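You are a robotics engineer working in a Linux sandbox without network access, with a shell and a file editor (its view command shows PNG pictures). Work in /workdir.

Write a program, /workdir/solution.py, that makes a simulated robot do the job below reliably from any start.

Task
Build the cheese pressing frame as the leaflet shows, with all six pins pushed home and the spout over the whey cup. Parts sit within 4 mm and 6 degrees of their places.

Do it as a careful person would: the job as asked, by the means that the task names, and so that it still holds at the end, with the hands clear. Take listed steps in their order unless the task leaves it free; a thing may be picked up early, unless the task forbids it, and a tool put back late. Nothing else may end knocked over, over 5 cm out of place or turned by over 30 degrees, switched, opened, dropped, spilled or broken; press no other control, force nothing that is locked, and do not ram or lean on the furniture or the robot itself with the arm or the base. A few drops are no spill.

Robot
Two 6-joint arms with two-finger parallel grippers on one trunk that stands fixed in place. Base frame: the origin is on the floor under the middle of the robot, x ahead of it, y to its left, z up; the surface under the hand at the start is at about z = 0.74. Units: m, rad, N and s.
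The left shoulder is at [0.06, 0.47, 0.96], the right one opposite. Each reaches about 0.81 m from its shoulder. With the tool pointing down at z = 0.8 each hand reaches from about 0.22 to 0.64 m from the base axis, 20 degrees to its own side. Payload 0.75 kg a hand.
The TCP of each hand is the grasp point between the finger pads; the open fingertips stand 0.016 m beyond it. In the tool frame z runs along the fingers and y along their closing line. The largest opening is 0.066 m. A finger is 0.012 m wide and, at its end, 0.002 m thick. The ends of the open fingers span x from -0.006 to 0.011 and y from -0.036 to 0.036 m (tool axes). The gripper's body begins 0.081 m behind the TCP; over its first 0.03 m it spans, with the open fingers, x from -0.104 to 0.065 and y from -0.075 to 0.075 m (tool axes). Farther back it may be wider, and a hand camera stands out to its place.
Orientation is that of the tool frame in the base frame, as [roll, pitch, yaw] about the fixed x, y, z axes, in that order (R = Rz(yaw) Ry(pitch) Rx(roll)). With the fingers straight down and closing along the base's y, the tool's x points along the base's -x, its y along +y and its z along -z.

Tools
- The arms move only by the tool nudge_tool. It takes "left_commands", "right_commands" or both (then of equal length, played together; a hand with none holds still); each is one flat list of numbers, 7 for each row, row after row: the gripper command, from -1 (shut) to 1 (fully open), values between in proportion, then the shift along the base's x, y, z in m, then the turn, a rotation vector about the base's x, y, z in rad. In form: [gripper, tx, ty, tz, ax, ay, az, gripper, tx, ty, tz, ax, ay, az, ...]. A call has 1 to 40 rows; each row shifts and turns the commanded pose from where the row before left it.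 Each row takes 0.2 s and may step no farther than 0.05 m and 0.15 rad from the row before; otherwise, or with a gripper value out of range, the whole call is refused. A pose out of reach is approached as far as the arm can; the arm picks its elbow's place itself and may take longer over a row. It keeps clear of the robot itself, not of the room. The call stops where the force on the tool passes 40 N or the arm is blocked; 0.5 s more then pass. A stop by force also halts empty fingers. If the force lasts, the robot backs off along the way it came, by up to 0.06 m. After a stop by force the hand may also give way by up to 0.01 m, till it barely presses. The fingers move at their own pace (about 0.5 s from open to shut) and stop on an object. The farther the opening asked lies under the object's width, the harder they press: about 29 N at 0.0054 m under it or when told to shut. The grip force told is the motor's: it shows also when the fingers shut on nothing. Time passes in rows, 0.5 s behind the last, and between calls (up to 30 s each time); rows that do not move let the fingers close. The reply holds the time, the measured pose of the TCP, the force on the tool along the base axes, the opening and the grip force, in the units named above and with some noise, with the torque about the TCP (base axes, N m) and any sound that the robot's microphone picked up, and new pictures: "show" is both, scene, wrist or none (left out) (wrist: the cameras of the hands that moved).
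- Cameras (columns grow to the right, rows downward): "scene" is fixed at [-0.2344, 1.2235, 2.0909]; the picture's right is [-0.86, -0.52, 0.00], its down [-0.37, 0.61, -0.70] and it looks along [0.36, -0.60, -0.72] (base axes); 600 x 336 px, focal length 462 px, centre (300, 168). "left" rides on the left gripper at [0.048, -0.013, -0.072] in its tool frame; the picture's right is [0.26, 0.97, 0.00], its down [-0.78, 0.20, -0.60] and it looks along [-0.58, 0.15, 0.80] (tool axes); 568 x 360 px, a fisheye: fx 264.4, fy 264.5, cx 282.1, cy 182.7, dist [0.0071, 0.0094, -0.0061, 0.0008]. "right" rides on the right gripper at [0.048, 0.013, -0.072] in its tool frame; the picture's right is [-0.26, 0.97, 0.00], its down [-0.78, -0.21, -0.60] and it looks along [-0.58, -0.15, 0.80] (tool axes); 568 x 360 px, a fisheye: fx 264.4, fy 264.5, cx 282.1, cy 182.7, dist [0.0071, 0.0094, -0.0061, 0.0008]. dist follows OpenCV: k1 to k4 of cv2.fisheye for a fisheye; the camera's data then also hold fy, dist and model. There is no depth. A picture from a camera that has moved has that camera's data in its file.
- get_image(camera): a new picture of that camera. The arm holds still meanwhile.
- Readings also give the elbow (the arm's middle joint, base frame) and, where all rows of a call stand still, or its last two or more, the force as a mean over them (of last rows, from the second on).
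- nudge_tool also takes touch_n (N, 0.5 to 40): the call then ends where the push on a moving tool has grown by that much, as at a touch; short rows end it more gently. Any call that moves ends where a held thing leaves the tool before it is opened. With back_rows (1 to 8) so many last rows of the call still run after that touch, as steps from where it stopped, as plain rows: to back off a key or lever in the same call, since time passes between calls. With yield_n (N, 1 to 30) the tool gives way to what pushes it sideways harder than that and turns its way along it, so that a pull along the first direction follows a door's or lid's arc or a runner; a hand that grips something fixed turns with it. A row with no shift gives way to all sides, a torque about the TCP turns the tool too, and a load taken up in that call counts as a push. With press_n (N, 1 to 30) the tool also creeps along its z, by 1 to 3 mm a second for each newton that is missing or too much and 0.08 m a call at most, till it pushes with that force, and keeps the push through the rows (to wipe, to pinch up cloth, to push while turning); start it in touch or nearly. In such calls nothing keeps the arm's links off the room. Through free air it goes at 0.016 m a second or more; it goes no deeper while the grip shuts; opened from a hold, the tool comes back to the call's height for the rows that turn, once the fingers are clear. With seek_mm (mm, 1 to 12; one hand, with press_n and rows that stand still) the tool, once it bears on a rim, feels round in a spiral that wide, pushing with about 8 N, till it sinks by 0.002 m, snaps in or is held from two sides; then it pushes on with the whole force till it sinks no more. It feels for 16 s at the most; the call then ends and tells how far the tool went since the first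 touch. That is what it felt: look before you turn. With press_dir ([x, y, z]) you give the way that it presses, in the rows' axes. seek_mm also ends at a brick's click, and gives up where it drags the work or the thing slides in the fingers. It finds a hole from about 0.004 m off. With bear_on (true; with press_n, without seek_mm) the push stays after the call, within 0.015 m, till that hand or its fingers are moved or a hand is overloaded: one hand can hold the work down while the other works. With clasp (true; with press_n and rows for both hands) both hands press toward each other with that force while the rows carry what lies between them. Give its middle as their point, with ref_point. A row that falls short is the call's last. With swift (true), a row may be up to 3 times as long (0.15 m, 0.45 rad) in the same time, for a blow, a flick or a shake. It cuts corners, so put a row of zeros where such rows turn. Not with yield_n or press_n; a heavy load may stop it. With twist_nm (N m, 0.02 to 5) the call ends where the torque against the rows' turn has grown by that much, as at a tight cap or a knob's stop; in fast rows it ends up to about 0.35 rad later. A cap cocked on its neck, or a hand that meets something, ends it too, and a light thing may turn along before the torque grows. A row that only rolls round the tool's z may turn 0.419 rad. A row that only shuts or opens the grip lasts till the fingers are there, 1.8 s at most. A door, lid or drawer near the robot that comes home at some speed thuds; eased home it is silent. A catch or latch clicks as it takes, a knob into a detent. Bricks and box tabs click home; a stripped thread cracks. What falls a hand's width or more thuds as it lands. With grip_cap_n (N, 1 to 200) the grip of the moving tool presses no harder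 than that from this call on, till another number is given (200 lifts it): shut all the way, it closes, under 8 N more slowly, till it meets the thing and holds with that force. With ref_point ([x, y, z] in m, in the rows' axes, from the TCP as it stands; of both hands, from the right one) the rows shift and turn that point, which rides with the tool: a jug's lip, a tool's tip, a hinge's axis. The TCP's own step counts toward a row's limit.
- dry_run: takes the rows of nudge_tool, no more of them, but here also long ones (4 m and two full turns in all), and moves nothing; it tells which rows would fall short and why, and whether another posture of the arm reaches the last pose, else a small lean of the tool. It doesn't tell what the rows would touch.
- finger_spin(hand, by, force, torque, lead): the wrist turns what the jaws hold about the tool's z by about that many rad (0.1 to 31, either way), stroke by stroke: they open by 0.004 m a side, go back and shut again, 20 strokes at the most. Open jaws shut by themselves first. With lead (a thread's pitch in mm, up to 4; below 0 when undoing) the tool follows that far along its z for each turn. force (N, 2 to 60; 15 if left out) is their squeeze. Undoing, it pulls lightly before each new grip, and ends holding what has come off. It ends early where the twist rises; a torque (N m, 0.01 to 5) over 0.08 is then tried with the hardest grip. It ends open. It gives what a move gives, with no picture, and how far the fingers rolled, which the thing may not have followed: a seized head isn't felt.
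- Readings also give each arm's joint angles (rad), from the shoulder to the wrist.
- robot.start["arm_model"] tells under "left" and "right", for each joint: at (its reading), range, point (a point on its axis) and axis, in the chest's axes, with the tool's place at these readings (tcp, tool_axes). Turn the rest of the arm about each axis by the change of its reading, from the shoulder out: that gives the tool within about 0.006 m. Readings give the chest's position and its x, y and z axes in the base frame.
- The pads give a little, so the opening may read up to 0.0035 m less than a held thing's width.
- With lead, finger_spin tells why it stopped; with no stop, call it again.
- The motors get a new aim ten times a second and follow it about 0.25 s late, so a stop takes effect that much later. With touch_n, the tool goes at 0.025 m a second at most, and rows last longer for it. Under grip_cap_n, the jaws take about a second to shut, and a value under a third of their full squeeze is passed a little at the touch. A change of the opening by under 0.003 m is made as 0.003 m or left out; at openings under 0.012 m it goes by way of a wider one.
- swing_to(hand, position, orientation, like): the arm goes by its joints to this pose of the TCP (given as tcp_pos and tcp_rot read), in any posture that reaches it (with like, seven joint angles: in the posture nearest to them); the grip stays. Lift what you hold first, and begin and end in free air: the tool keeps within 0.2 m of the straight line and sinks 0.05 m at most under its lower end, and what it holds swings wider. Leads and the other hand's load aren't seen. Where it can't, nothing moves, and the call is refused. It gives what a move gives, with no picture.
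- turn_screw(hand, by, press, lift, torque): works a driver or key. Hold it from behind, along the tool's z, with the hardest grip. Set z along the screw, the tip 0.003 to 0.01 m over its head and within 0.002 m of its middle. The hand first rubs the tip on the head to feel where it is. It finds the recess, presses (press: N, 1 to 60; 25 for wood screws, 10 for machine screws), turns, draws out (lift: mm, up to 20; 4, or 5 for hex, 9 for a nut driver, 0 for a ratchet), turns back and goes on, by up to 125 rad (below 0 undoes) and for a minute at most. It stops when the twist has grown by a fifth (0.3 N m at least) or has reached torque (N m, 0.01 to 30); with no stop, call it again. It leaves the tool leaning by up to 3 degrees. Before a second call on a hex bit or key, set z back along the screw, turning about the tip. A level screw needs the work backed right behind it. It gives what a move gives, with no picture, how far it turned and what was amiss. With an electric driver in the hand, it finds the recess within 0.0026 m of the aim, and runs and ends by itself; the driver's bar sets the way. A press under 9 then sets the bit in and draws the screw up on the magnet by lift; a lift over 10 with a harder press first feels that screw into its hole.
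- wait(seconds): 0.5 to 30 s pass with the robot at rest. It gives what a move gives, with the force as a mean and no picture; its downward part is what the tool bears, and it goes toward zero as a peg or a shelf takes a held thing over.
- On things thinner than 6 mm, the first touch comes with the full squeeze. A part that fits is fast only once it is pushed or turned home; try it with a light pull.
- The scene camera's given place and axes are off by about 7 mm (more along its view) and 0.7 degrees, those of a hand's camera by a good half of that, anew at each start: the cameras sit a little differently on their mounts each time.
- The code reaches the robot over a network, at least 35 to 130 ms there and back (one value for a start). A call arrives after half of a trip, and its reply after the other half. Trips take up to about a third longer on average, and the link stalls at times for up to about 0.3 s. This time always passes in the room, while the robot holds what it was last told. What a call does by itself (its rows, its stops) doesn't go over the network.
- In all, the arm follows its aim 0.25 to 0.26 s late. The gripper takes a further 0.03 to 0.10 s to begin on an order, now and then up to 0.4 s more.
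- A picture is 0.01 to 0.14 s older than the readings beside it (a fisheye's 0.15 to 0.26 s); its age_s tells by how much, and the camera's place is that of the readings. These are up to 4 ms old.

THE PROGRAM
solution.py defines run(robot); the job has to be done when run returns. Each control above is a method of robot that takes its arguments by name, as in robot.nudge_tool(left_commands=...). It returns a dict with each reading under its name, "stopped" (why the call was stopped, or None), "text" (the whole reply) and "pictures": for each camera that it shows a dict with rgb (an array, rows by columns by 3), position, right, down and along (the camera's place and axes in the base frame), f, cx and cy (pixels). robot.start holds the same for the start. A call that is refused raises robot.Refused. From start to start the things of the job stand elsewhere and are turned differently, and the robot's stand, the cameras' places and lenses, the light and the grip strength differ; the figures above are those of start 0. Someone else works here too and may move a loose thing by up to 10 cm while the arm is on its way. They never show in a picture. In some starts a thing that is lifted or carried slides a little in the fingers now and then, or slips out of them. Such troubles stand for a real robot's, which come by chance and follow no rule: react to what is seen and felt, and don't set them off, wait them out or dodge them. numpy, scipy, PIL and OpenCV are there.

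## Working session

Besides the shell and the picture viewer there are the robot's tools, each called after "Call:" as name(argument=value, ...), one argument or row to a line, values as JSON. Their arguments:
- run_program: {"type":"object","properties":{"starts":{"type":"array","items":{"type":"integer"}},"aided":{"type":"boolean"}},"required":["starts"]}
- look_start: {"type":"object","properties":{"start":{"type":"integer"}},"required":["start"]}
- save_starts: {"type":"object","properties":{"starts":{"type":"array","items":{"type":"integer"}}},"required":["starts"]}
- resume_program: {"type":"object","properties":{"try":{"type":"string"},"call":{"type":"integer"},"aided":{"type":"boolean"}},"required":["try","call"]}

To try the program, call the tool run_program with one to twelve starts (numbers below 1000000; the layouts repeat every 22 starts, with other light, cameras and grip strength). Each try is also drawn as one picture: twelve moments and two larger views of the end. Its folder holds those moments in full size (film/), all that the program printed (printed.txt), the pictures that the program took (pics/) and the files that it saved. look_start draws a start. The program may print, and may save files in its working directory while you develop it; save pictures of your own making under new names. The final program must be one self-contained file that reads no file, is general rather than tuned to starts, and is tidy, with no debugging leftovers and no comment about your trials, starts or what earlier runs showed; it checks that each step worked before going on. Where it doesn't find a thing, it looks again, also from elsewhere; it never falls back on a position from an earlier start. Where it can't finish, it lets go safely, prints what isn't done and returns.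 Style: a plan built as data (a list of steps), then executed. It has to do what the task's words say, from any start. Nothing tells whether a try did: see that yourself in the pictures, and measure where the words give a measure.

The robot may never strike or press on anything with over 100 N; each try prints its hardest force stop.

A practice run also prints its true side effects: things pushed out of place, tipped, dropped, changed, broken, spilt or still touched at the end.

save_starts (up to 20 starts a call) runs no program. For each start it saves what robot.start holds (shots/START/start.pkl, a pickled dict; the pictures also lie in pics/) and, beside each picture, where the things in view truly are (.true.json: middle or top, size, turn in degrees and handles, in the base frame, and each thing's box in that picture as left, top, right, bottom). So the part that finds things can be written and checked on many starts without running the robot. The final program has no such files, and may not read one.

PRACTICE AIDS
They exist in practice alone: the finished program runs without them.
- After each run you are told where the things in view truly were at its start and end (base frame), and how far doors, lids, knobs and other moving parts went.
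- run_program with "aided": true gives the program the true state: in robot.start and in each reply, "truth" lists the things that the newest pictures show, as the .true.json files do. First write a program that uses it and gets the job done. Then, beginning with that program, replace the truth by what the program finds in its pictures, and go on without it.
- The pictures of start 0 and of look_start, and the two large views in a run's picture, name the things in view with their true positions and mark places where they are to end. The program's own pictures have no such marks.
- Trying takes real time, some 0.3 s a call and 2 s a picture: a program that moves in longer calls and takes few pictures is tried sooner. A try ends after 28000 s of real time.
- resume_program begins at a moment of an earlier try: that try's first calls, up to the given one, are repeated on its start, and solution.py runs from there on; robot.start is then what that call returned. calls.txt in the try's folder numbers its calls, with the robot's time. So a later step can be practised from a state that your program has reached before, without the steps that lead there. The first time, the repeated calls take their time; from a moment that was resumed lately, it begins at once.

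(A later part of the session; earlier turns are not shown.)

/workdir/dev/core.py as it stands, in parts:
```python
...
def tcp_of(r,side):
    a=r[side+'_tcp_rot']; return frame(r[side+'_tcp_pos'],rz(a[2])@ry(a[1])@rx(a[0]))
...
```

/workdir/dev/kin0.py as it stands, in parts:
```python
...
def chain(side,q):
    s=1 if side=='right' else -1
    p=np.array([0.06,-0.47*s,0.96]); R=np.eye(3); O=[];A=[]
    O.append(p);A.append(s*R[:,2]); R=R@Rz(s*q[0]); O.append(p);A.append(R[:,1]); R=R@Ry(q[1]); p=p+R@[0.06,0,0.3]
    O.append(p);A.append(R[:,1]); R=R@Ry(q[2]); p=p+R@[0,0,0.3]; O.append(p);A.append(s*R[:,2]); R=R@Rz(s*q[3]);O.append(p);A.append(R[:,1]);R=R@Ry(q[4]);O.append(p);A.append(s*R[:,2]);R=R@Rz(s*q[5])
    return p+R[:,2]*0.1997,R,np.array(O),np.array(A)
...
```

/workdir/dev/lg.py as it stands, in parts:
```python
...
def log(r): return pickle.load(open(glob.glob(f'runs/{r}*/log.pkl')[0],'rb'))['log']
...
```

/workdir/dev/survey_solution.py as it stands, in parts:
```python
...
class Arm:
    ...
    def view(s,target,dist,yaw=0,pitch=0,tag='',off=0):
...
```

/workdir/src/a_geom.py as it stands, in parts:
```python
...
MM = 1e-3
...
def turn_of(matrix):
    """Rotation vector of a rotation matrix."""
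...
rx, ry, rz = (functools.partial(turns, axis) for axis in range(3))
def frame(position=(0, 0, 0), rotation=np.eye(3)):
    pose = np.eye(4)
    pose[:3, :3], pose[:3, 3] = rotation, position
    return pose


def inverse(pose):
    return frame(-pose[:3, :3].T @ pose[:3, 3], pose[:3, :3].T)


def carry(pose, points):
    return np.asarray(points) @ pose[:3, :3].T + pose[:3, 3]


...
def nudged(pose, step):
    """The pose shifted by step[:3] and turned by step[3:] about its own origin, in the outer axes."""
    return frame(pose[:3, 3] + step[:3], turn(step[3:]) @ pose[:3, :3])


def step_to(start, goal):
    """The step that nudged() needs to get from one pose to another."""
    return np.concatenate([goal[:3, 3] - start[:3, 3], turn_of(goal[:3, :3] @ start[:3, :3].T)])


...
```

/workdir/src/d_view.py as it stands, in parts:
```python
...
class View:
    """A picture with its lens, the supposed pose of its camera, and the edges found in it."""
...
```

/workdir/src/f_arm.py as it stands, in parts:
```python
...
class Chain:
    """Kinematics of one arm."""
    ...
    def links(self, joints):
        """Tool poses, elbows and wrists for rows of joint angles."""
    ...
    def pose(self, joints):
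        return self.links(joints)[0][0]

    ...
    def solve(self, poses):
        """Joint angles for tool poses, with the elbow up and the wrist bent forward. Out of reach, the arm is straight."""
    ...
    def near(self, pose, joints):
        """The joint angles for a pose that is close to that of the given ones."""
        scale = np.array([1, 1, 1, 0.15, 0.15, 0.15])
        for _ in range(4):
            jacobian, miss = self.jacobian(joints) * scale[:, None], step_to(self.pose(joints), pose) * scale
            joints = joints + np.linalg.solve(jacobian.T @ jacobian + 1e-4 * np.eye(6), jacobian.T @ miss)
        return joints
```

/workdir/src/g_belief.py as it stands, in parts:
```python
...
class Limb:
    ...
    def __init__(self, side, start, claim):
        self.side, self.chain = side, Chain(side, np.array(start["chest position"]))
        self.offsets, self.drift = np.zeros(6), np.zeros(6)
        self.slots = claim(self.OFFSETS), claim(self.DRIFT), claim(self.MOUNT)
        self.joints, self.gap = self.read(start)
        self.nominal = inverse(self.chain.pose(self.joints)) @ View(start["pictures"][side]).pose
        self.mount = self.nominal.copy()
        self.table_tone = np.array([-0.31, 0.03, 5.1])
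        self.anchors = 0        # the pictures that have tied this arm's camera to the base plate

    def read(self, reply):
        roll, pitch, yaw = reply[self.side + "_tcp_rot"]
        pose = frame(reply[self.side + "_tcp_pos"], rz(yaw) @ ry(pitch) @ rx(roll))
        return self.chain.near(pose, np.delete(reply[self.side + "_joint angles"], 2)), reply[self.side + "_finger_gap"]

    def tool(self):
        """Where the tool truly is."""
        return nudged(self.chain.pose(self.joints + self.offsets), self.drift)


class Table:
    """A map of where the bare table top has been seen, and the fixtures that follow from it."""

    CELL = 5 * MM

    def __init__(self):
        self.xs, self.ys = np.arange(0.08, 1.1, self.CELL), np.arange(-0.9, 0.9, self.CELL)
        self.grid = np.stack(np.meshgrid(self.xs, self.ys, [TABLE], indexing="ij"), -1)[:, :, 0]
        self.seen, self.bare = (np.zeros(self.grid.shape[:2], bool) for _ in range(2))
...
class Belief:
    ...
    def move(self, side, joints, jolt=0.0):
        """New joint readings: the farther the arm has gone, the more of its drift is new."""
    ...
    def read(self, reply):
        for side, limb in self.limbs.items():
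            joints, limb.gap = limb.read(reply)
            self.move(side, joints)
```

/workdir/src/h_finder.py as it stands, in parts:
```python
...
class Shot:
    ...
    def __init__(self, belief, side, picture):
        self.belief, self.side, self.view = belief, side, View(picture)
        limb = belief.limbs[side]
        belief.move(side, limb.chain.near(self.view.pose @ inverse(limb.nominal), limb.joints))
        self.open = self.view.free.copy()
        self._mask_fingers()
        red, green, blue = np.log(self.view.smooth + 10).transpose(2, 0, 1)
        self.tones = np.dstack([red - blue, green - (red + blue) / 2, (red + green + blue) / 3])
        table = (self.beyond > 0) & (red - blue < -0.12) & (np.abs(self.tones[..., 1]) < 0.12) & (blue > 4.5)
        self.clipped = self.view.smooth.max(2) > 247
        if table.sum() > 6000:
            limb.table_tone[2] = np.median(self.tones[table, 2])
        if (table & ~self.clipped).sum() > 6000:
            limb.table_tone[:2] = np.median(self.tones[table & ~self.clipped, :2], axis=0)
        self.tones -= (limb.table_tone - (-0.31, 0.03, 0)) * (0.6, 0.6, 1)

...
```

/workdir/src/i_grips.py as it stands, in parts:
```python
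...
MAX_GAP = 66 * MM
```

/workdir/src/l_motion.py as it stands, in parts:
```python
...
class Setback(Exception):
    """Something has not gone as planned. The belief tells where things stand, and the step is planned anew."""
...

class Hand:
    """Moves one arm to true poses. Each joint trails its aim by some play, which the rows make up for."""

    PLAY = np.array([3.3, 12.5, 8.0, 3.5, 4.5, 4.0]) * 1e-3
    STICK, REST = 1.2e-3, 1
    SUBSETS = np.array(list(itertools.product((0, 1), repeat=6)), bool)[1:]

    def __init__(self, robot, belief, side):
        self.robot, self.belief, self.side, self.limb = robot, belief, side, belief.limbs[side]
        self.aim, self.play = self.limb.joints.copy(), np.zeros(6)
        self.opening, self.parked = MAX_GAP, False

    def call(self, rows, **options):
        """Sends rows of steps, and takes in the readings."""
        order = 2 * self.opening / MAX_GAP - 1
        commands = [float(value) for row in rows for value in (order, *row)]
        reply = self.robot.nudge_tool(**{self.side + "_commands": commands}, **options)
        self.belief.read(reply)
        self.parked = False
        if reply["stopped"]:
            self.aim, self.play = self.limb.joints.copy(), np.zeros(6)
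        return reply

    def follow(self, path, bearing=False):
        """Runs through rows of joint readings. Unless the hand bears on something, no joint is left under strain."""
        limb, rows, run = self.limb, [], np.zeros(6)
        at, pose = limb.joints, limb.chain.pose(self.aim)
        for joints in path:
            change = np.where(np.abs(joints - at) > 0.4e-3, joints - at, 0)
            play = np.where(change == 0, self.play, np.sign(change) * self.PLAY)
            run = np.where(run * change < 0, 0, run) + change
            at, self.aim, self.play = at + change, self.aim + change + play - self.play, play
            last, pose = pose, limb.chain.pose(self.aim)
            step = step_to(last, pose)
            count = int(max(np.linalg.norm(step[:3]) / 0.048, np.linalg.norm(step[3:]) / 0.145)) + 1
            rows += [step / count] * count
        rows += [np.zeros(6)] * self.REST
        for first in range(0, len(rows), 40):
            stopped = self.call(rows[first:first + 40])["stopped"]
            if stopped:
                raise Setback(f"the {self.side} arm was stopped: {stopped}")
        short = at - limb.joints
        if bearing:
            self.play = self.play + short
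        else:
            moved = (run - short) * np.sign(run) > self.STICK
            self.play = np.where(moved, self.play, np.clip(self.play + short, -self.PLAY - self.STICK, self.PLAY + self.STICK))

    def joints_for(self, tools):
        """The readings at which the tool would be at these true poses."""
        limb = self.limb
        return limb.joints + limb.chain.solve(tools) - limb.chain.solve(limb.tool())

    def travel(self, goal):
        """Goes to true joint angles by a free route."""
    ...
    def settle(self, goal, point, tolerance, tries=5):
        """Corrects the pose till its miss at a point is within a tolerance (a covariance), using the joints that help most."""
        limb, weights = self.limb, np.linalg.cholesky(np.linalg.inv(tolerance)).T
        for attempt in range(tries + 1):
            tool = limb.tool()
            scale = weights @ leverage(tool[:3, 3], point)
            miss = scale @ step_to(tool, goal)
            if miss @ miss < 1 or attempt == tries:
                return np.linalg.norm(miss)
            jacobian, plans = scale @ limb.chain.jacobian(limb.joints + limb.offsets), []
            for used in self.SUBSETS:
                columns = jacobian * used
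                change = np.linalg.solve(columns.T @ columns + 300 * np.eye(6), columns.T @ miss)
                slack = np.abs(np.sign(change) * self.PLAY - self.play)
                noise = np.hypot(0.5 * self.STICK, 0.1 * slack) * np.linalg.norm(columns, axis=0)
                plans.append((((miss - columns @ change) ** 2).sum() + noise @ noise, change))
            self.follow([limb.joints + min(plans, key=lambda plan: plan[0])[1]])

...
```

```bash
cd /workdir && cat dev/tail.py dev/build.py dev/lg.py dev/plan0.py dev/core.py dev/par.sh
```

```text
# ======== development wrapper
import pickle, time, zlib, base64, traceback, io, copy
np.set_printoptions(precision=1, suppress=True, linewidth=200)
LOG = []; CK = {}; STATE = dict(calls=0, depth=0, rt=0.0, pics=0)
def say(*a): LOG.append(dict(kind='say', call=STATE['calls'], text=' ' * STATE['depth'] + ' '.join(map(str, a))))
class Spy:
    def __init__(s, robot): s.robot = robot; s.start = robot.start; s.Refused = robot.Refused
    def __getattr__(s, name):
        f = getattr(s.robot, name)
        def g(**kw):
            t = time.time(); r = f(**kw); STATE['rt'] += time.time() - t; STATE['calls'] += 1
            e = dict(kind=name, rt=time.time() - t, call=STATE['calls'], kw=kw, r={k: v for k, v in r.items() if k not in ('pictures',) and (k != 'text' or r.get('stopped') or len(kw) > 1)})
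            if name == 'get_image':
                p = dict(r['pictures'][kw['camera']]); p['rgb'] = cv2.imencode('.png', np.ascontiguousarray(p['rgb']))[1]; e['pic'] = p; STATE['pics'] += 1
            LOG.append(e); return r
        return g
def pack(shop):
    b = shop.belief
    d = dict(cov=b.cov, limbs={s: {k: v for k, v in vars(l).items() if k != 'chain'} for s, l in b.limbs.items()},
             things=[{**vars(t), 'grip': t.grip and vars(t.grip)} for t in b.things], seen=np.packbits(b.table.seen), bare=np.packbits(b.table.bare),
             hands={s: {k: v for k, v in vars(h).items() if k not in ('robot', 'belief', 'limb')} for s, h in shop.hands.items()},
             parts={k: b.things.index(t) for k, t in shop.parts.items()}, calls=STATE['calls'])
    return zlib.compress(pickle.dumps(d))
def unpack(shop, blob):
    d = pickle.loads(zlib.decompress(blob)); b = shop.belief; b.cov = d['cov']
    for s in SIDES: vars(b.limbs[s]).update(d['limbs'][s]); vars(shop.hands[s]).update(d['hands'][s])
    b.things = []
    for t in d['things']:
        x = Thing(t['kind'], t['pose'], t['slot']); vars(x).update(t); x.grip = t['grip'] and Grip(**t['grip']); b.things.append(x)
    for k in ('seen', 'bare'): setattr(b.table, k, np.unpackbits(d[k])[:b.table.seen.size].reshape(b.table.seen.shape).astype(bool))
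    if b.of_kind('base'): b.table.place_fixtures(b.of_kind('base')[0].pose[:3, 3]); b.table.mark_edge()
    shop.parts = {k: b.things[i] for k, i in d['parts'].items()}; STATE['calls'] = d['calls']
def brief(x):
    if isinstance(x, (Thing, Step)): return x.kind
    if isinstance(x, Mouth): return '@' + x.mate
    if isinstance(x, Hold): return f'{x.side} c{x.cost:.1f}+{x.grip.cost:.1f} w{x.grip.width*1e3:.0f} gap{x.gap*1e3:.0f} z{np.round(x.grip.tool[:3,2]*100).astype(int)} x{np.round(x.grip.tool[:3,0]*100).astype(int)} at{np.round(x.grip.tool[:3,3]*1e3).astype(int)}' + ' MK' * x.grip.makeshift
    if isinstance(x, Berth): return str(x.pose[:3, 3] * 100)
    if isinstance(x, Move): return f'move {x.thing.kind} {x.cost:.1f}' + (' via ' + brief(x.spot) if x.spot else '')
    if isinstance(x, dict): return ' '.join(t.kind.replace(' ', '')[:6] + '-' * (not v) for t, v in x.items() if v is not None)
    if isinstance(x, (float, np.floating)): return f'{x*1e3:.1f}m' if abs(x) < 0.1 else f'{x:.2f}'
    if isinstance(x, np.ndarray): return str(x * 100) if x.shape == (3,) else ''
    if isinstance(x, (list, tuple)): return '(' + ' '.join(map(brief, x)) + ')' if isinstance(x, tuple) else ''
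    return str(x)
def traced(cls, name, extra=None, pre=False):
    f = getattr(cls, name)
    def g(self, *a, **k):
        head = name + ' ' + ' '.join(map(brief, a if name in ('take', 'put', 'next_move', 'jaws') else a[3:] if name in ('line_up', 'push') else ()))
        if pre: say(head); head = '/' + name
        STATE['depth'] += 1
        try: r = f(self, *a, **k)
        except Exception as e:
            STATE['depth'] -= 1; say(head, '!!', repr(e)[:150]); raise
        STATE['depth'] -= 1
        if pre is None and STATE['depth'] > 1: return r
        if not pre or r is not None: say(head, '->', brief(r), extra(self, *a) if extra else '')
        return r
    setattr(cls, name, g)
_look = Lookout.look
def look(self, side, *a, **k):
    b = self.belief; n = [t for t in b.things if not t.lost]; before = pack(self) if KEEP_LOOKS else None; held = b.held(side); h0 = held and held.pose; t0 = b.limbs[side].tool()
    r = _look(self, side, *a, **k)
    LOG.append(dict(kind='snap', call=STATE['calls'], side=side, before=before, camera=b.camera(side), tools={s: (l.tool(), l.gap) for s, l in b.limbs.items()},
                    things=[(t.kind, b.pose(t), r.get(t), t.holder) for t in b.things if not t.lost]))
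    say('look', side[0], sum(v is True for v in r.values()), *['-' + t.kind for t, v in r.items() if v is False], *([f'held:{r.get(held)}'] if held else []), *['NEW ' + t.kind for t in b.things if not t.lost and t not in n], *['LOST ' + t.kind for t in n if t.lost],
        'dtool', step_to(t0, b.limbs[side].tool())[:3] * 1e3, *(['dheld', step_to(h0, held.pose) * [1e3, 1e3, 1e3, 57, 57, 57]] if held else []))
    return r
Lookout.look = look
_follow = Hand.follow
def follow(self, path, *a, **k):
    e = dict(kind='follow', side=self.side, q0=self.limb.joints.copy(), play0=self.play.copy(), aim0=self.aim.copy(), goal=np.array(path[-1]), n=len(path), bearing=bool(a and a[0]))
    _follow(self, path, *a, **k); e.update(q1=self.limb.joints.copy(), play1=self.play.copy(), aim1=self.aim.copy(), call=STATE['calls']); LOG.append(e)
Hand.follow = follow
def force(self, thing, *a):
    r = next(e for e in LOG[::-1] if e['kind'] == 'nudge_tool')['r']; s = thing.holder
    return f"F{r.get(s + '_mean force', r[s + '_wrist_force'])} miss{np.array(self.miss(thing, *a[:2])) * 1e3}"
for _n in ('take', 'put', 'fit', 'bring', 'survey'): traced(Workshop, _n, pre=True)
for _n in ('next_move',): traced(Workshop, _n)
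for _n in ('line_up', 'push'): traced(Workshop, _n, force)
traced(Hand, 'jaws', lambda s, *a: f'{s.limb.gap*1e3:.1f}')
traced(Hand, 'settle', pre=None)
_do = Workshop.do
def do(self, step):
    CK[STATE['calls']] = pack(self); say('==== STEP', step.name, 'call', STATE['calls'])
    return _do(self, step)
Workshop.do = do
def run(robot):
    t0 = time.time(); spy = Spy(robot)
    if RESUME:
        pictures = dict(robot.start.get('pictures') or {})
        for s in SIDES: pictures[s] = dict(rgb=np.zeros((8, 8, 3)), f=1, cx=0, cy=0, position=[0, 0, 0], right=EX, down=EY, along=EZ)
        spy.start = {**START, 'pictures': pictures}
    LOG.append(dict(kind='start', start={k: v for k, v in spy.start.items() if k != 'pictures'}))
    shop = Workshop(spy)
    try:
        if RESUME: unpack(shop, base64.b64decode(RESUME))
        else: shop.prepare()
        for step in PLAN:
            if step.name not in shop.parts: shop.do(step)
            if step.name == UNTIL: break
    except Exception:
        print(traceback.format_exc()[-500:])
    CK[STATE['calls']] = pack(shop)
    print(f"calls {STATE['calls']} pics {STATE['pics']} real {time.time() - t0:.0f} s, in calls {STATE['rt']:.0f} s; checkpoints {list(CK)}")
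    pickle.dump(dict(log=LOG, ck=CK), open('log.pkl', 'wb'))
    open('trace.txt', 'w').write(''.join(f"{e['call']} {e['text']}\n" for e in LOG if e['kind'] == 'say'))
# usage: build.py final | build.py [until=NAME] [resume=RUN:CALL]
import sys,glob,pickle,base64,os
os.chdir('/workdir')
src=''.join(open(f).read() for f in sorted(glob.glob('src/*.py')))
o=dict(a.split('=') for a in sys.argv[1:] if '=' in a)
if 'final' not in sys.argv:
    blob=start=None
    if 'resume' in o:
        r,c=o['resume'].split(':'); d=pickle.load(open(glob.glob(f'runs/{r}*/log.pkl')[0],'rb')); blob=base64.b64encode(d['ck'][int(c)]).decode()
        start={k:(v if not hasattr(v,'tolist') else v.tolist()) for k,v in d['log'][0]['start'].items() if k.startswith(('left_','right_','chest'))}
    src+=f"\nRESUME={blob!r}\nSTART={start!r}\nUNTIL={o.get('until')!r}\nKEEP_LOOKS={o.get('keep','1')=='1'}\n"+open('dev/tail.py').read()
    if 'extra' in o: src+=open(o['extra']).read()
open('solution.py','w').write(src); compile(src,'solution.py','exec')
from core import *
import glob,zlib,types
os.chdir('/workdir')
def log(r): return pickle.load(open(glob.glob(f'runs/{r}*/log.pkl')[0],'rb'))['log']
def pic(L,c):
    p=dict(next(e for e in L if e['kind']=='get_image' and e['call']==c)['pic']); p['rgb']=cv2.imdecode(p['rgb'],1); return p
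def snap(L,c): return next(e for e in L if e['kind']=='snap' and e['call']==c)
def overlay(L,c,scale=1,crop=None,lines=True,focus=None,size=(240,180),gamma=0.85):
    s=snap(L,c); v=View(pic(L,c)); v.pose=s['camera']
    B=[Body(SHAPES[k],p) for k,p,r,h in s['things']]; H=[Body(finger_shape(g),t) for t,g in s['tools'].values()]
    if focus is not None:
        k,p,*_=next((t for t in s['things'] if t[3]),None) if focus[0]=='held' else min((t for t in s['things'] if t[0]==focus[0]),key=lambda t:np.linalg.norm(t[1][:3,3]-v.pose[:3,3]))
        px=v.project(carry(p,np.array(focus[1])*MM)); crop=(px[0]-size[0]/2,px[1]-size[1]/2,*size)
    return np.ascontiguousarray(draw(v,B+H if lines else [],B+H,scale=scale,crop=crop,gamma=gamma))
def belief_at(L,c):
    g={}; exec(open('dev/tail.py').read().split('def brief')[0],globals())
    st=dict(L[0]['start']); st['pictures']={s:dict(rgb=np.zeros((8,8,3)),f=1,cx=0,cy=0,position=[0,0,0],right=EX,down=EY,along=EZ) for s in SIDES}
    shop=Workshop(types.SimpleNamespace(start=st)); unpack(shop,snap(L,c)['before'] if not isinstance(c,bytes) else c); return shop
if __name__=='__main__':
    # lg.py RUN calls... [s=scale] [raw] [f=kind:x,y,z] [w=W,H]
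    L=log(sys.argv[1]); o=dict(a.split('=') for a in sys.argv[2:] if '=' in a); C=[int(a) for a in sys.argv[2:] if a.isdigit()]
    f=o.get('f'); f=f and (f.split(':')[0].replace('_',' '),eval(f.split(':')[1]) if ':' in f else (0,0,0))
    ims=[overlay(L,c,float(o.get('s',2 if f else 1)),lines=l,focus=f,size=eval(o.get('w','240,180'))) for l in ((False,) if 'raw' in sys.argv else (False,True) if 'both' in sys.argv else (True,)) for c in C]
    sheet(ims,'v/a.png',int(o.get('c',min(len(ims),len(C) if 'both' in sys.argv and len(C)>1 else 3 if f else 2))),C*2)
from offl import *
def full(n):
    b,T=pickle.load(open(f'dev/bel{n}.pkl','rb')); b.table.beyond=[]; b.table.mark_edge()
    off=[(t.kind,min((middle(t.kind,t.pose)-x[1] for x in T if x[0]==t.kind),key=np.linalg.norm)) for t in b.things if any(x[0]==t.kind for x in T)]
    m=np.median([o for k,o in off],0)
    for k,c,x in T:
        if k in KINDS and b.missing(k) and all(np.linalg.norm(middle(k,t.pose)-c-m)>0.02 for t in b.of_kind(k)):
            yaw=np.radians(x['yaw']+90*(x['tilt']!=90))
            b.add(k,KINDS[k].at(*(c+m)[:2],yaw),spread(MM,DEG))
    for t in b.of_kind('pin'):
        t.pose[2,3]-=min(0,carry(t.pose,t.shape.skeleton)[:,2].min()-TABLE)
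    return b
SEATS=[('short post',(0,-85,18.4),EZ,37),('tall post',(0,85,18.4),EZ,37),('pin',(-16.5,-85,40),-EX,40),('pin',(-16.5,85,40),-EX,40),('cup',(-96.7,0,1),EZ,6),('dish',(0,0,18.4),EZ,6),('mould',(0,0,22.4),EZ,16),('follower',(0,0,64.3),EZ,18),('guide bar',(0,0,133.2),EZ,80),('pin',(-10.6,-85,160.6),-EX,40),('pin',(-10.6,85,160.6),-EX,40),('plunger',(0,0,94.3),EZ,57),('lever',(0,0,187.5),EZ,26),('pin',(-10.6,85,199),-EX,40),('pin',(-9.7,0,198.3),-EX,40),('peg',(0,-150.2,193),EZ,15),('large weight',(0,-150.2,212),EZ,62),('middling weight',(0,-150.2,228),EZ,46),('small weight',(0,-150.2,244),EZ,30)]
def tilt(g): return round(float(np.degrees(np.arccos(abs(g.tool[2,2])))))
if __name__=='__main__':
  for n in map(int,sys.argv[1:]):
    b=full(n); base=b.of_kind('base')[0]; out=[]; t0=time.time()
    for kind,at,way,depth in SEATS:
        things=[t for t in b.of_kind(kind) if not t.fitted]
        if not things: out.append(kind[:2]+'?'); continue
        seat=Berth(base.pose@frame(np.array(at)*MM),base.pose[:3,:3]@way,depth*MM,tuple(t for t in b.things if t.fitted or t is base))
        P=[Planner(b,t) for t in things]; fit_=P[0].fittings(seat)
        m=min((p.direct(fit_) for p in P),key=lambda m:m.cost)
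        if m.cost>RELAY_COST+0.8:
            p=min(P,key=lambda p:min([h.cost+g.cost for s in p.picks for g,h in p.picks[s].items()],default=9)); m=min(m,p.relay(fit_),key=lambda m:m.cost)
        if m.pick is None: out.append(f"{kind[:3].upper()}:FAIL(p{sum(map(len,p.picks.values()))},f{sum(map(len,fit_.values()))})")
        else: out.append(f"{kind[:2]}{m.pick.side[0].upper()}{'>' if m.spot else ''}{m.cost:.1f}")
        m.thing.pose=seat.pose; m.thing.fitted=True
    print(n,' '.join(out),round(time.time()-t0),flush=True)
# loads the source files into one namespace
import glob,sys,os
sys.path.insert(0,'/workdir/dev')
for _f in sorted(glob.glob('/workdir/src/*.py')):
    exec(compile(open(_f).read(),_f,'exec'),globals())
import pickle,json,time
DBG=[]
globals().setdefault("DEBUG",lambda *a:DBG.append(a))
from camu import pics,sheet
np.set_printoptions(precision=4, suppress=True, linewidth=170)
def tcp_of(r,side):
    a=r[side+'_tcp_rot']; return frame(r[side+'_tcp_pos'],rz(a[2])@ry(a[1])@rx(a[0]))
def draw(view,bodies,screens=(),scale=2,crop=None,gamma=1,flip=True):
    im=cv2.resize((255*(view.rgb/255)**gamma).astype(np.uint8),None,fx=scale,fy=scale,interpolation=cv2.INTER_CUBIC)
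    for k,b in enumerate(bodies):
        _,_,px=visible(view,b,screens)
        for u,v in (px+0.5)*scale-0.5:
            cv2.circle(im,(int(u*16),int(v*16)),12,[(0,255,0),(255,0,255),(0,255,255)][k%3],-1,cv2.LINE_AA,4)
    if crop is not None:
        x,y,w,h=[int(c*scale) for c in crop]; x=int(np.clip(x,0,im.shape[1]-w)); y=int(np.clip(y,0,im.shape[0]-h)); im=im[y:y+h,x:x+w]
    return im[::-1,::-1] if flip else im
export OMP_NUM_THREADS=1 OPENBLAS_NUM_THREADS=1
(python $@ 22 23 24 25 26 27 28 29 30 31 > /tmp/o1 2>&1 &  python $@ 32 33 34 35 36 37 38 39 40 41 > /tmp/o2 2>&1; wait); cat /tmp/o1 /tmp/o2
```

View /workdir/start0/pics/000_scene.png

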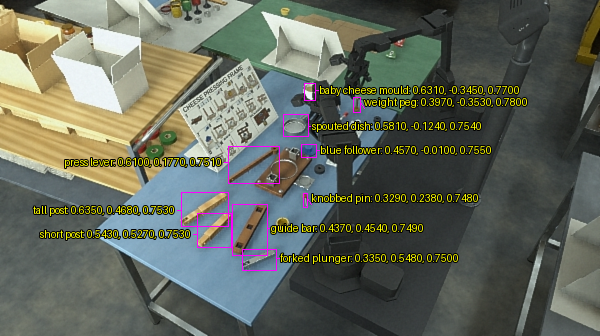

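```bash
cd /workdir && cat runs/012_start33/trace.txt | tail -40; ls runs/012_start33; tail -5 runs/012_start33/calls.txt; cat runs/012_start33/printed.txt; ls v | head -50
```

```text
41  /find -> True 
41  find large weight
41  /find -> True 
41  find middling weight
41  /find -> True 
41  find small weight
41  /find -> True 
41  find pin
41  /find -> True 
41 ==== STEP short post call 41
41 next_move short post -> move short post 0.2 
41 take short post left c0.0+0.2 w26 gap46 z[ 0.    0.87 -0.5 ] x[-0.    0.5   0.87] at[ 0.   -7.56 98.67]
44  look l base lever guideb tallpo shortp dish plunge mould peg pin middli dtool [0.27 0.71 0.29]
45  jaws 45.8m -> None 45.9
47  look l base lever guideb tallpo shortp dish plunge mould peg middli dtool [-0.28  0.32  0.2 ]
51  settle  [52.46 39.37 76.14]  3 -> 1.83 
54  settle  [52.46 38.87 75.28]  3 -> 0.83 
55  jaws 0.0m -> None 25.5
56  jaws 0.0m -> None 25.5
58  look l lever guideb tallpo shortp dish plunge mould middli dtool [-0.27  0.41  0.16] dheld [-0.67  0.5   0.41  0.2  -0.19 -0.45]
58 fit short post short post
58  bring short post [43.   -3.7  75.92]
61   look l base pinres shortp dish mould largew dtool [ 0.81  0.11 -0.09] dheld [ 1.09  0.4   2.24 -0.43  1.27 -0.  ]
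61  /bring -> left c0.0+0.2 w26 gap34 z[ 0.    0.87 -0.5 ] x[0.01 0.5  0.87] at[-0.01 -8.37 98.84] 
63   settle  [43.03 -3.66 80.56]  1 -> 5.66 
63  line_up short post short post @base 46.4m 1 -> 5.66 F[4.88, -3.39, -1.89] miss[ 1.32 40.09]
65   settle  [43.02 -3.66 79.96]  2 -> 2.06 
65  line_up short post short post @base 40.4m 2 -> 2.06 F[2.56, -2.33, -1.94] miss[ 0.63 41.67]
66  look l base pinres shortp dish mould largew dtool [ 0.06  0.6  -0.16] dheld [-1.69 -0.39 -1.28  0.03 -1.1   0.22]
71   settle  [43.03 -3.66 79.76]  5 -> 3.19 
71  line_up short post short post @base 38.4m -> 3.19 F[-0.11, 0.39, 1.27] miss[ 1.02 37.61]
72  push short post short post @base 29.4m -> -2.0m F[0.73, -0.82, 2.38] miss[ 1.43 27.37]
73  push short post short post @base 13.4m -> -1.6m F[1.62, -1.25, 2.1] miss[ 1.56 11.78]
74  push short post short post @base -2.2m -> 2.2m F[-5.8, 5.52, 5.32] miss[ 1.64 -0.04]
75  look l base pinres shortp dish mould pin largew middli smallw dtool [0.11 0.48 0.01] dheld [ 0.42  0.33  0.29 -0.2   0.19 -0.09]
76  push short post short post @base 0.2m -> 0.2m F[6.99, -5.94, -2.38] miss[1.79 0.33]
76  let_go short post 33.8m 
77   jaws 33.8m -> None 33.6
78  /let_go -> <<run_path>.Hand object at 0x7fb87e97e120> 
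79  look l base pinres shortp dish mould follow pin pin middli smallw dtool [-0.04  0.63 -0.48]
calls.txt
film
film.png
log.pkl
pics
printed.txt
solution.py
trace.txt
75 185.2 s get_image
76 186.9 s nudge_tool
77 188.1 s nudge_tool
78 191.6 s nudge_tool
79 191.7 s get_image
short post [1.9 1.8]
calls 79 pics 25 real 247 s, in calls 221 s; checkpoints [41, 79]
a.png
b.png
leaf_left.png
leaf_right.png
m22.png
m23.png
m24.png
m25.png
m26.png
m27.png
m28.png
m29.png
m30.png
m31.png
m32.png
m33.png
m34.png
m35.png
m36.png
m37.png
m38.png
m39.png
m40.png
m41.png
sc0.png
sc1.png
```

```bash
cd /workdir && cat > dev/t.py <<'E'
from lg import *
for r in ('012','013'):
    L=log(r); last=None
    for e in L:
        if e['kind']=='nudge_tool': last=e
        if e['kind']=='get_image' and last:
            s=e['kw']['camera']; p=e['pic']; v=View({**p,'rgb':np.zeros((8,8,3))})
            n=inverse(tcp_of(last['r'],s))@v.pose
            print(r,e['call'],s,n[:3,3]*1e3,turn_of(n[:3,:3])*1e3,p.get('age_s'),len(last['kw'].get(s+'_commands',[]))//7)
print(last['r'].keys()); print(last['r'])
print(L[0]['start'].keys())
E
python dev/t.py | tail -45
```

```text
012 3 left [ 48.5059 -12.1747 -72.5019] [-544.2578 -417.0367 1261.4121] 0.16 11
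012 5 left [ 48.1887 -12.209  -72.7331] [-543.6253 -419.6376 1264.0653] 0.17 18
012 7 left [ 47.8646 -12.6269 -72.5569] [-542.8561 -419.5764 1262.0578] 0.157 12
012 9 left [ 47.6375 -13.1826 -72.7129] [-542.4947 -418.0773 1262.4088] 0.166 11
012 11 left [ 47.4705 -12.8358 -72.3694] [-542.247  -416.9663 1262.4697] 0.162 11
012 13 left [ 47.7059 -12.8415 -72.3888] [-542.9528 -418.1383 1261.8036] 0.183 23
012 15 left [ 47.5657 -12.8939 -72.5621] [-543.3895 -418.2905 1263.9294] 0.155 10
012 17 left [ 48.0749 -12.2974 -72.511 ] [-543.1399 -420.684  1262.1602] 0.174 14
012 21 right [ 48.8438  12.9378 -70.8064] [-448.2287 -582.021  1756.5178] 0.209 3
012 23 right [ 46.9954  12.5667 -71.1725] [-447.9424 -581.3371 1757.0507] 0.188 31
012 25 right [ 47.1419  12.8416 -70.8489] [-448.1193 -582.5177 1758.6266] 0.193 10
012 27 right [ 47.5696  12.469  -71.337 ] [-448.5503 -581.8969 1757.5943] 0.206 14
012 29 right [ 47.5955  12.4631 -70.8447] [-448.2173 -581.0668 1757.702 ] 0.185 13
012 31 right [ 48.1305  12.4105 -70.8028] [-450.0146 -580.9205 1757.8214] 0.192 23
012 33 right [ 47.2981  12.8249 -71.093 ] [-447.9069 -582.0321 1758.3371] 0.203 11
012 35 right [ 47.4929  12.3951 -71.2834] [-448.5478 -582.2405 1758.3701] 0.185 15
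012 38 left [ 48.8205 -12.8046 -72.274 ] [-545.6874 -418.4859 1262.1239] 0.179 34
012 41 right [ 48.5335  12.8634 -70.3797] [-448.7048 -583.6818 1757.0742] 0.194 22
012 44 left [ 48.9256 -12.9364 -72.628 ] [-544.9769 -417.6369 1264.0195] 0.172 34
012 47 left [ 48.5593 -13.1246 -72.6941] [-545.7162 -417.0694 1263.0695] 0.164 10
012 58 left [ 48.7235 -13.323  -72.947 ] [-546.0817 -416.1001 1263.6515] 0.175 9
012 61 left [ 47.8032 -12.5492 -72.9149] [-541.4666 -419.1732 1263.2455] 0.167 10
012 66 left [ 47.9749 -12.3879 -72.8327] [-542.1893 -420.6698 1262.9079] 0.157 3
012 75 left [ 48.3249 -12.2448 -72.8365] [-542.5715 -419.4631 1263.732 ] 0.176 9
012 79 left [ 47.9123 -12.5334 -72.7422] [-542.7294 -420.5803 1263.365 ] 0.168 15Traceback (most recent call last):
  File "/workdir/dev/t.py", line 10, in <module>
    print(last['r'].keys()); print(last['r'])
          ~~~~^^^^^
TypeError: 'NoneType' object is not subscriptable
```

```bash
cd /workdir && cat > dev/x2.py <<'E'

def run(robot):
    np.set_printoptions(precision=2, suppress=True, linewidth=200)
    def tcp(r, s='left'):
        a = r[s + '_tcp_rot']; return frame(r[s + '_tcp_pos'], rz(a[2]) @ ry(a[1]) @ rx(a[0]))
    K = np.array([1e3] * 6)
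    def nom(r, p): 
        n = inverse(tcp(r)) @ View(p).pose; return np.concatenate([n[:3, 3], turn_of(n[:3, :3])]) * 1e3
    print('start', nom(robot.start, robot.start['pictures']['left']))
    for d in ((0.02, 0.02, -0.02), (-0.02, 0.01, 0.02), (0.004, 0, -0.004)):
        r0 = robot.nudge_tool(left_commands=[1, *d, 0, 0, 0] * 5 + [1, 0, 0, 0, 0, 0, 0], show='wrist')
        p0 = View(r0['pictures']['left']).pose
        print('same call', r0['clock'], nom(r0, r0['pictures']['left']))
        for k in range(3):
            p = robot.get_image(camera='left')['pictures']['left']
            print('  image', step_to(p0, View(p).pose) * K)
        for k in range(4):
            r = robot.wait(seconds=0.5)
            print('  wait', r['clock'], step_to(tcp(r0), tcp(r)) * K, (np.array(r['left_joint angles']) - r0['left_joint angles']) * 1e3)
    print(r['text'])
E
python dev/build.py extra=dev/x2.py
```

```text
(no output)
```

Call:
run_program(
  starts=[33],
)

```text
start 33: the program ran to its end; ended at 18 s after 24 calls; force stops 0; side effects: none; picture: runs/014_start33/film.png
truly, at the start (base frame, m): tall post middle [0.583, 0.375, 0.753], turned 78.0 degrees; short post middle [0.522, 0.37, 0.753], turned 90.0 degrees; spouted dish middle [0.561, -0.198, 0.754], turned 6.0 degrees; baby cheese mould middle [0.681, -0.279, 0.77], turned 107.0 degrees; blue follower middle [0.376, -0.14, 0.755], turned -164.0 degrees; guide bar middle [0.451, 0.373, 0.749], turned -88.0 degrees; forked plunger middle [0.315, 0.296, 0.75], turned -127.0 degrees; press lever middle [0.557, 0.125, 0.751], turned -67.0 degrees; weight peg middle [0.447, -0.447, 0.78], turned -175.0 degrees; knobbed pin middle [0.424, 0.178, 0.748], turned -96.0 degrees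; knobbed pin middle [0.274, 0.023, 0.748], turned -134.0 degrees; knobbed pin middle [0.343, -0.018, 0.748], turned -149.0 degrees; knobbed pin middle [0.26, -0.405, 0.75], turned 32.0 degrees; knobbed pin middle [0.267, -0.343, 0.756], turned -104.0 degrees; knobbed pin middle [0.389, -0.362, 0.748], turned -123.0 degrees; large iron weight middle [0.497, -0.327, 0.748], turned -112.0 degrees
truly, at the end (base frame, m): tall post middle [0.583, 0.375, 0.753], turned 78.0 degrees; short post middle [0.522, 0.37, 0.753], turned 90.0 degrees; spouted dish middle [0.561, -0.198, 0.754], turned 6.0 degrees; baby cheese mould middle [0.681, -0.279, 0.77], turned 107.0 degrees; blue follower middle [0.376, -0.14, 0.755], turned -164.0 degrees; guide bar middle [0.451, 0.373, 0.749], turned -88.0 degrees; forked plunger middle [0.315, 0.296, 0.75], turned -127.0 degrees; press lever middle [0.557, 0.125, 0.751], turned -67.0 degrees; weight peg middle [0.447, -0.447, 0.78], turned -175.0 degrees; knobbed pin middle [0.424, 0.178, 0.748], turned -96.0 degrees; knobbed pin middle [0.274, 0.023, 0.748], turned -134.0 degrees; knobbed pin middle [0.343, -0.018, 0.748], turned -149.0 degrees; knobbed pin middle [0.26, -0.405, 0.75], turned 32.0 degrees; knobbed pin middle [0.267, -0.343, 0.756], turned -104.0 degrees; knobbed pin middle [0.389, -0.362, 0.748], turned -123.0 degrees; large iron weight middle [0.497, -0.327, 0.748], turned -112.0 degrees
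start [  48.7   -12.5   -72.3  -544.34 -419.48 1262.48]
same call 1.8 [  48.45  -12.02  -72.43 -542.76 -418.69 1262.48]
  image [ 0.    0.    0.   -0.1  -0.15  0.01]
  image [ 0.    0.    0.   -0.1  -0.15  0.01]
  image [ 0.    0.    0.   -0.1  -0.15  0.01]
  wait 3.0 [-0.1   0.    0.1  -2.   -0.    0.05] [ 0. -2.  0.  2.  0.  0.  0.]
  wait 4.0 [-0.2   0.1   0.2  -2.   -0.    0.05] [ 0. -2.  0.  2.  0.  0.  0.]
  wait 5.1 [-0.2   0.1   0.3  -2.   -0.    0.05] [ 0. -4.  0.  4.  0.  0.  0.]
  wait 6.1 [-0.3   0.2   0.4  -2.   -0.    0.05] [ 0. -4.  0.  4.  0.  0.  0.]
same call 7.9 [  48.64  -12.17  -72.29 -545.36 -419.36 1262.21]
  image [ 0.    0.    0.    0.    0.03 -0.01]
  image [ 0.    0.    0.    0.05  0.08 -0.  ]
  image [0.   0.   0.   0.09 0.08 0.03]
  wait 9.1 [-0.2   0.2  -0.1   1.   -0.   -0.02] [0. 0. 0. 0. 0. 2. 0.]
  wait 10.2 [-0.3   0.3  -0.1   1.   -0.   -0.02] [0. 0. 0. 0. 0. 2. 0.]
  wait 11.2 [-0.4   0.4  -0.1   1.   -0.   -0.02] [ 0. -2.  0.  2.  0.  2.  0.]
  wait 12.2 [-0.5   0.6   0.    1.   -0.   -0.02] [ 0. -2.  0.  2.  0.  2.  0.]
same call 14.0 [  48.74  -12.51  -72.35 -545.05 -417.11 1262.43]
  image [-0.1   0.1  -0.1   0.17  0.07 -0.  ]
  image [-0.1   0.1  -0.2   0.2   0.12  0.02]
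  image [-0.1   0.1  -0.3   0.28  0.14 -0.02]
  wait 15.2 [-0.1   0.1  -0.5   2.    2.   -1.01] [0. 0. 0. 0. 0. 0. 0.]
  wait 16.3 [-0.1   0.2  -0.8   2.    2.   -1.01] [0. 0. 0. 2. 0. 0. 0.]
  wait 17.3 [-0.2   0.3  -1.    2.    2.   -1.01] [0. 0. 0. 2. 0. 0. 0.]
  wait 18.4 [-0.2   0.3  -1.2   2.    2.   -1.01] [0. 0. 0. 2. 0. 0. 0.]
clock: 18.4
left_tcp_pos: [0.3059, 0.17, 1.0385]
left_tcp_rot: [3.14, -0.007, 3.139]
left_wrist_force: [0.6, 0.2, 3.0]
left_mean force: [0.5, -0.72, 2.1]
left_moment: [0.09, 0.08, 0.04]
left_finger_gap: 0.0661
left_grip_force: 0.1
left_joint angles: [0.881, 0.101, 0.0, 1.517, 0.005, 1.531, 0.88]
left_elbow: [0.1169, 0.4011, 1.252]
right_tcp_pos: [0.3411, -0.3036, 1.0584]
right_tcp_rot: [-3.131, -0.009, 3.138]
right_wrist_force: [0.1, 0.5, 0.7]
right_mean force: [0.35, 0.13, 0.03]
right_moment: [0.03, 0.03, 0.01]
right_finger_gap: 0.0661
right_grip_force: 0.0
right_joint angles: [0.538, -0.099, 0.0, 1.691, -0.003, 1.564, 0.539]
right_elbow: [0.0851, -0.4549, 1.2639]
chest position: [0.0, 0.0, 0.96]
chest axes: [[1.0, 0.0, 0.0], [0.0, 1.0, 0.0], [0.0, 0.0, 1.0]]
```

```bash
cd /workdir && cat > dev/t.py <<'E'
from lg import *
for r in ('012','013'):
    L=log(r); last=None; A=[];B=[];C=[];D=[]
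    ch=Chain('left',np.array([0,0,0.96]))
    for e in L:
        if e['kind']=='nudge_tool':
            last=e; R=e['r']; t=tcp_of(R,'left'); el=np.array(R['left_elbow']); q=np.delete(R['left_joint angles'],2)
            A.append(np.linalg.norm(el-ch.shoulder)); B.append(np.linalg.norm(t[:3,3]-0.1998*t[:3,2]-el))
            C.append(step_to(ch.pose(q),t)); D.append(ch.links(q)[1][0]-el)
    print(r,len(A),'elbow',np.mean(A)*1e3,np.std(A)*1e3,'fore',np.mean(B)*1e3,np.std(B)*1e3,'\nfk',np.mean(C,0)*1e3,np.std(C,0)*1e3,'elbowfk',np.mean(D,0)*1e3,np.std(D,0)*1e3)
    if r=='013': print(np.round((np.array(B)[:40]-0.3)*1e3,1)); print(np.round((np.array(A)[:40]-np.mean(A))*1e3,1))
L=log('012'); P=[]
for e in L:
    if e['kind']=='nudge_tool': last=e
    if e['kind']=='get_image' and e['kw']['camera']=='left':
        v=View({**e['pic'],'rgb':np.zeros((8,8,3))}); P.append((v.pose,np.array(last['r']['left_elbow']),tcp_of(last['r'],'left')))
N=np.mean([inverse(t)@p for p,e,t in P],0)
print(N[:3,3]*1e3)
print('cam fore',np.round([(np.linalg.norm(carry(p@np.linalg.inv(N),[0,0,-0.1998])-e)-0.3)*1e3 for p,e,t in P],1))
print('tcp fore',np.round([(np.linalg.norm(carry(t,[0,0,-0.1998])-e)-0.3)*1e3 for p,e,t in P],1))
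E
python dev/t.py | tail -45
```

```text
012 54 elbow 305.84848094100437 0.25755719694050316 fore 300.0197967583953 0.3735355169576916 
fk [ 0.0994 -0.0061 -0.0321  0.2483  0.0054  0.5461] [0.3387 0.2798 0.3729 0.9351 1.421  1.0257] elbowfk [-0.0189  0.0485  0.013 ] [0.3416 0.2919 0.3171]
013 0 elbow nan nan fore nan nan 
fk nan nan elbowfk nan nan
[]
[]
[ 48.1286 -12.6854 -72.6378]
cam fore [-0.5 -0.8 -0.7 -0.1  0.1  0.  -0.5 -0.7 -0.6 -0.5 -0.7 -0.2  0.2 -0.1 -0.2 -0.5]
tcp fore [ 0.1 -0.3 -0.5 -0.   0.5  0.2 -0.5 -0.3  0.2 -0.4 -0.3  0.6  0.5  0.4  0.3 -0.2]
numpy/_core/fromnumeric.py:3860: RuntimeWarning: Mean of empty slice.
  return _methods._mean(a, axis=axis, dtype=dtype,
numpy/_core/_methods.py:144: RuntimeWarning: invalid value encountered in scalar divide
  ret = ret.dtype.type(ret / rcount)
numpy/_core/_methods.py:222: RuntimeWarning: Degrees of freedom <= 0 for slice
  ret = _var(a, axis=axis, dtype=dtype, out=out, ddof=ddof,
numpy/_core/_methods.py:180: RuntimeWarning: invalid value encountered in divide
  arrmean = um.true_divide(arrmean, div, out=arrmean,
numpy/_core/_methods.py:214: RuntimeWarning: invalid value encountered in scalar divide
  ret = ret.dtype.type(ret / rcount)
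```

```bash
cd /workdir && python - <<'E'
import re
p='src/g_belief.py'; s=open(p).read()
old=s[s.index("    def read(self, reply):\n        roll"):s.index("    def tool(self):")]
new='''    def read(self, reply):
        """The joint angles that agree best with the readings of the joints and of the tool's pose, and the jaws' opening."""
        roll, pitch, yaw = reply[self.side + "_tcp_rot"]
        pose = frame(reply[self.side + "_tcp_pos"], rz(yaw) @ ry(pitch) @ rx(roll))
        joints = np.delete(reply[self.side + "_joint angles"], 2)
        weights = 0.55e-3 / np.repeat([0.25 * MM, 1e-3], 3)
        jacobian, miss = self.chain.jacobian(joints) * weights[:, None], step_to(self.chain.pose(joints), pose) * weights
        return joints + np.linalg.solve(jacobian.T @ jacobian + np.eye(6), jacobian.T @ miss), reply[self.side + "_finger_gap"]

    def joints_at(self, camera):
        """The joint angles at which the camera's pose reads like this. Its place on the tool is averaged over the readings."""
        self.pictures += 1
        step = step_to(self.nominal, inverse(self.chain.pose(self.joints)) @ camera)
        if np.linalg.norm(step[:3]) < 2 * MM:
            self.nominal = nudged(self.nominal, step / self.pictures)
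        return self.chain.near(camera @ inverse(self.nominal), self.joints)

'''
s=s.replace(old,new)
s=s.replace("        self.mount = self.nominal.copy()\n","        self.mount, self.pictures = self.nominal.copy(), 1\n")
open(p,'w').write(s)
p='src/h_finder.py'; s=open(p).read()
s=s.replace("belief.move(side, limb.chain.near(self.view.pose @ inverse(limb.nominal), limb.joints))","belief.move(side, limb.joints_at(self.view.pose))")
open(p,'w').write(s)
p='src/l_motion.py'; s=open(p).read()
old=s[s.index("class Hand:"):s.index("    def joints_for(self")]
new='''class Hand:
    """Moves one arm to true poses. A joint stands still while its aim is within a band round it, which the rows make up for."""

    PLAY = np.array([2.8, 13.3, 7.8, 3.0, 4.2, 2.8]) * 1e-3
    STICK = 1.2e-3
    SUBSETS = np.array(list(itertools.product((0, 1), repeat=6)), bool)[1:]

    def __init__(self, robot, belief, side):
        self.robot, self.belief, self.side, self.limb = robot, belief, side, belief.limbs[side]
        self.aim, self.centre, self.play = self.limb.joints.copy(), np.zeros(6), self.PLAY.copy()
        self.opening, self.parked = MAX_GAP, False

    def call(self, rows, **options):
        """Sends rows of steps, and takes in the readings."""
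        order = 2 * self.opening / MAX_GAP - 1
        commands = [float(value) for row in rows for value in (order, *row)]
        reply = self.robot.nudge_tool(**{self.side + "_commands": commands}, **options)
        self.belief.read(reply)
        self.parked = False
        if reply["stopped"]:
            self.aim, self.centre = self.limb.joints.copy(), np.zeros(6)
        return reply

    def follow(self, path, bearing=False):
        """Runs through rows of joint readings. Unless the hand bears on something, it learns the bands from where it ends."""
        limb, rows, way = self.limb, [], np.zeros(6)
        start = at = limb.joints
        pose = limb.chain.pose(self.aim)
        for joints in path:
            change = np.where(np.abs(joints - at) > 0.4e-3, joints - at, 0)
            at, way = at + change, np.where(change == 0, way, np.sign(change))
            self.aim = at + self.centre + way * self.play
            last, pose = pose, limb.chain.pose(self.aim)
            step = step_to(last, pose)
            count = int(max(np.linalg.norm(step[:3]) / 0.048, np.linalg.norm(step[3:]) / 0.145)) + 1
            rows += [step / count] * count
        rows.append(np.zeros(6))
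        for first in range(0, len(rows), 40):
            stopped = self.call(rows[first:first + 40])["stopped"]
            if stopped:
                raise Setback(f"the {self.side} arm was stopped: {stopped}")
        if not bearing:
            short, far = (at - limb.joints) * np.abs(way), min(np.linalg.norm(at - start) / 0.15, 1)
            play = np.clip(self.play + (1 - far) * way * short / 2 + 0.3 * far * (self.PLAY - self.play), 0.3 * self.PLAY, 2 * self.PLAY)
            self.centre, self.play = self.centre + short - way * (play - self.play), play

'''
s=s.replace(old,new)
s=s.replace('''                slack = np.abs(np.sign(change) * self.PLAY - self.play)
''','''                slack = np.abs(np.sign(change) * self.play + self.centre - self.aim + limb.joints)
''')
open(p,'w').write(s)
p='dev/tail.py'; s=open(p).read()
s=s.replace("play0=self.play.copy(),","play0=self.play.copy(), centre0=self.centre.copy(),")
open(p,'w').write(s)
E
cat dev/x1.py; python dev/build.py
```

```text
def run(robot):
    shop=Workshop(robot); h=shop.hands['left']; l=h.limb; f=lambda v:' '.join(f'{1000*x:5.1f}' for x in v)
    shop.hands['right'].park()
    for p in ((0.4,0.3,1.0),(0.3,0.45,0.95),(0.5,0.4,0.95)):
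        t=time.time(); c=shop.belief; h.travel_to(frame(p,DOWN)); q=l.joints; T=l.tool(); print('travel',time.time()-t)
        for k in range(2):
            t=time.time(); v=View(robot.get_image(camera='left')['pictures']['left']); print('pic',f(l.chain.near(v.pose@inverse(l.nominal),q)-q),f(step_to(T,v.pose@inverse(l.nominal))),round(time.time()-t,1))
        for w in (0.5,5):
            t=time.time(); r=robot.wait(seconds=w); print('wait',f(l.read(r)[0]-q),r['clock'],round(time.time()-t,1))
        shop.belief.read(r)
    rng=np.random.default_rng(0); t=time.time()
    for k in range(40):
        d=rng.choice([-1,1,0],6)*rng.choice([.003,.008,.02],6); h.follow([l.joints+d])
    print(time.time()-t); pickle.dump(dict(log=LOG),open('log.pkl','wb'))
```

Call:
run_program(
  starts=[33],
)

```text
start 33: the program ran to its end; ended at 142 s after 47 calls; force stops 0; side effects: none; picture: runs/015_start33/film.png
truly, at the start (base frame, m): tall post middle [0.583, 0.375, 0.753], turned 78.0 degrees; short post middle [0.522, 0.37, 0.753], turned 90.0 degrees; spouted dish middle [0.561, -0.198, 0.754], turned 6.0 degrees; baby cheese mould middle [0.681, -0.279, 0.77], turned 107.0 degrees; blue follower middle [0.376, -0.14, 0.755], turned -164.0 degrees; guide bar middle [0.451, 0.373, 0.749], turned -88.0 degrees; forked plunger middle [0.315, 0.296, 0.75], turned -127.0 degrees; press lever middle [0.557, 0.125, 0.751], turned -67.0 degrees; weight peg middle [0.447, -0.447, 0.78], turned -175.0 degrees; knobbed pin middle [0.424, 0.178, 0.748], turned -96.0 degrees; knobbed pin middle [0.274, 0.023, 0.748], turned -134.0 degrees; knobbed pin middle [0.343, -0.018, 0.748], turned -149.0 degrees; knobbed pin middle [0.26, -0.405, 0.75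], turned 32.0 degrees; knobbed pin middle [0.267, -0.343, 0.756], turned -104.0 degrees; knobbed pin middle [0.389, -0.362, 0.748], turned -123.0 degrees; large iron weight middle [0.497, -0.327, 0.748], turned -112.0 degrees
truly, at the end (base frame, m): tall post middle [0.583, 0.375, 0.753], turned 78.0 degrees; short post middle [0.503, 0.419, 0.753], turned 90.0 degrees; spouted dish middle [0.561, -0.198, 0.754], turned 6.0 degrees; baby cheese mould middle [0.681, -0.279, 0.77], turned 107.0 degrees; blue follower middle [0.376, -0.14, 0.755], turned -164.0 degrees; guide bar middle [0.451, 0.373, 0.749], turned -88.0 degrees; forked plunger middle [0.315, 0.296, 0.75], turned -127.0 degrees; press lever middle [0.557, 0.125, 0.751], turned -67.0 degrees; weight peg middle [0.447, -0.447, 0.78], turned -175.0 degrees; knobbed pin middle [0.424, 0.178, 0.748], turned -96.0 degrees; knobbed pin middle [0.274, 0.023, 0.748], turned -134.0 degrees; knobbed pin middle [0.343, -0.018, 0.748], turned -149.0 degrees; knobbed pin middle [0.26, -0.405, 0.75], turned 32.0 degrees; knobbed pin middle [0.267, -0.343, 0.756], turned -104.0 degrees; knobbed pin middle [0.389, -0.362, 0.748], turned -123.0 degrees; large iron weight middle [0.497, -0.327, 0.748], turned -112.0 degrees
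n.py", line 2354, in do
    return _do(self, step)
  File "solution.py", line 2248, in do
    self.take(move.thing, move.pick)
    ~~~~~~~~~^^^^^^^^^^^^^^^^^^^^^^^
  File "solution.py", line 2320, in g
    try: r = f(self, *a, **k)
             ~^^^^^^^^^^^^^^^
  File "solution.py", line 2125, in take
    shown = self.sight(hand.side, thing)
  File "solution.py", line 2106, in sight
    raise Setback(f"the {thing.kind} is not where it was")
<run_path>.Setback: the short post is not where it was

calls 47 pics 20 real 168 s, in calls 143 s; checkpoints [44, 47]
```

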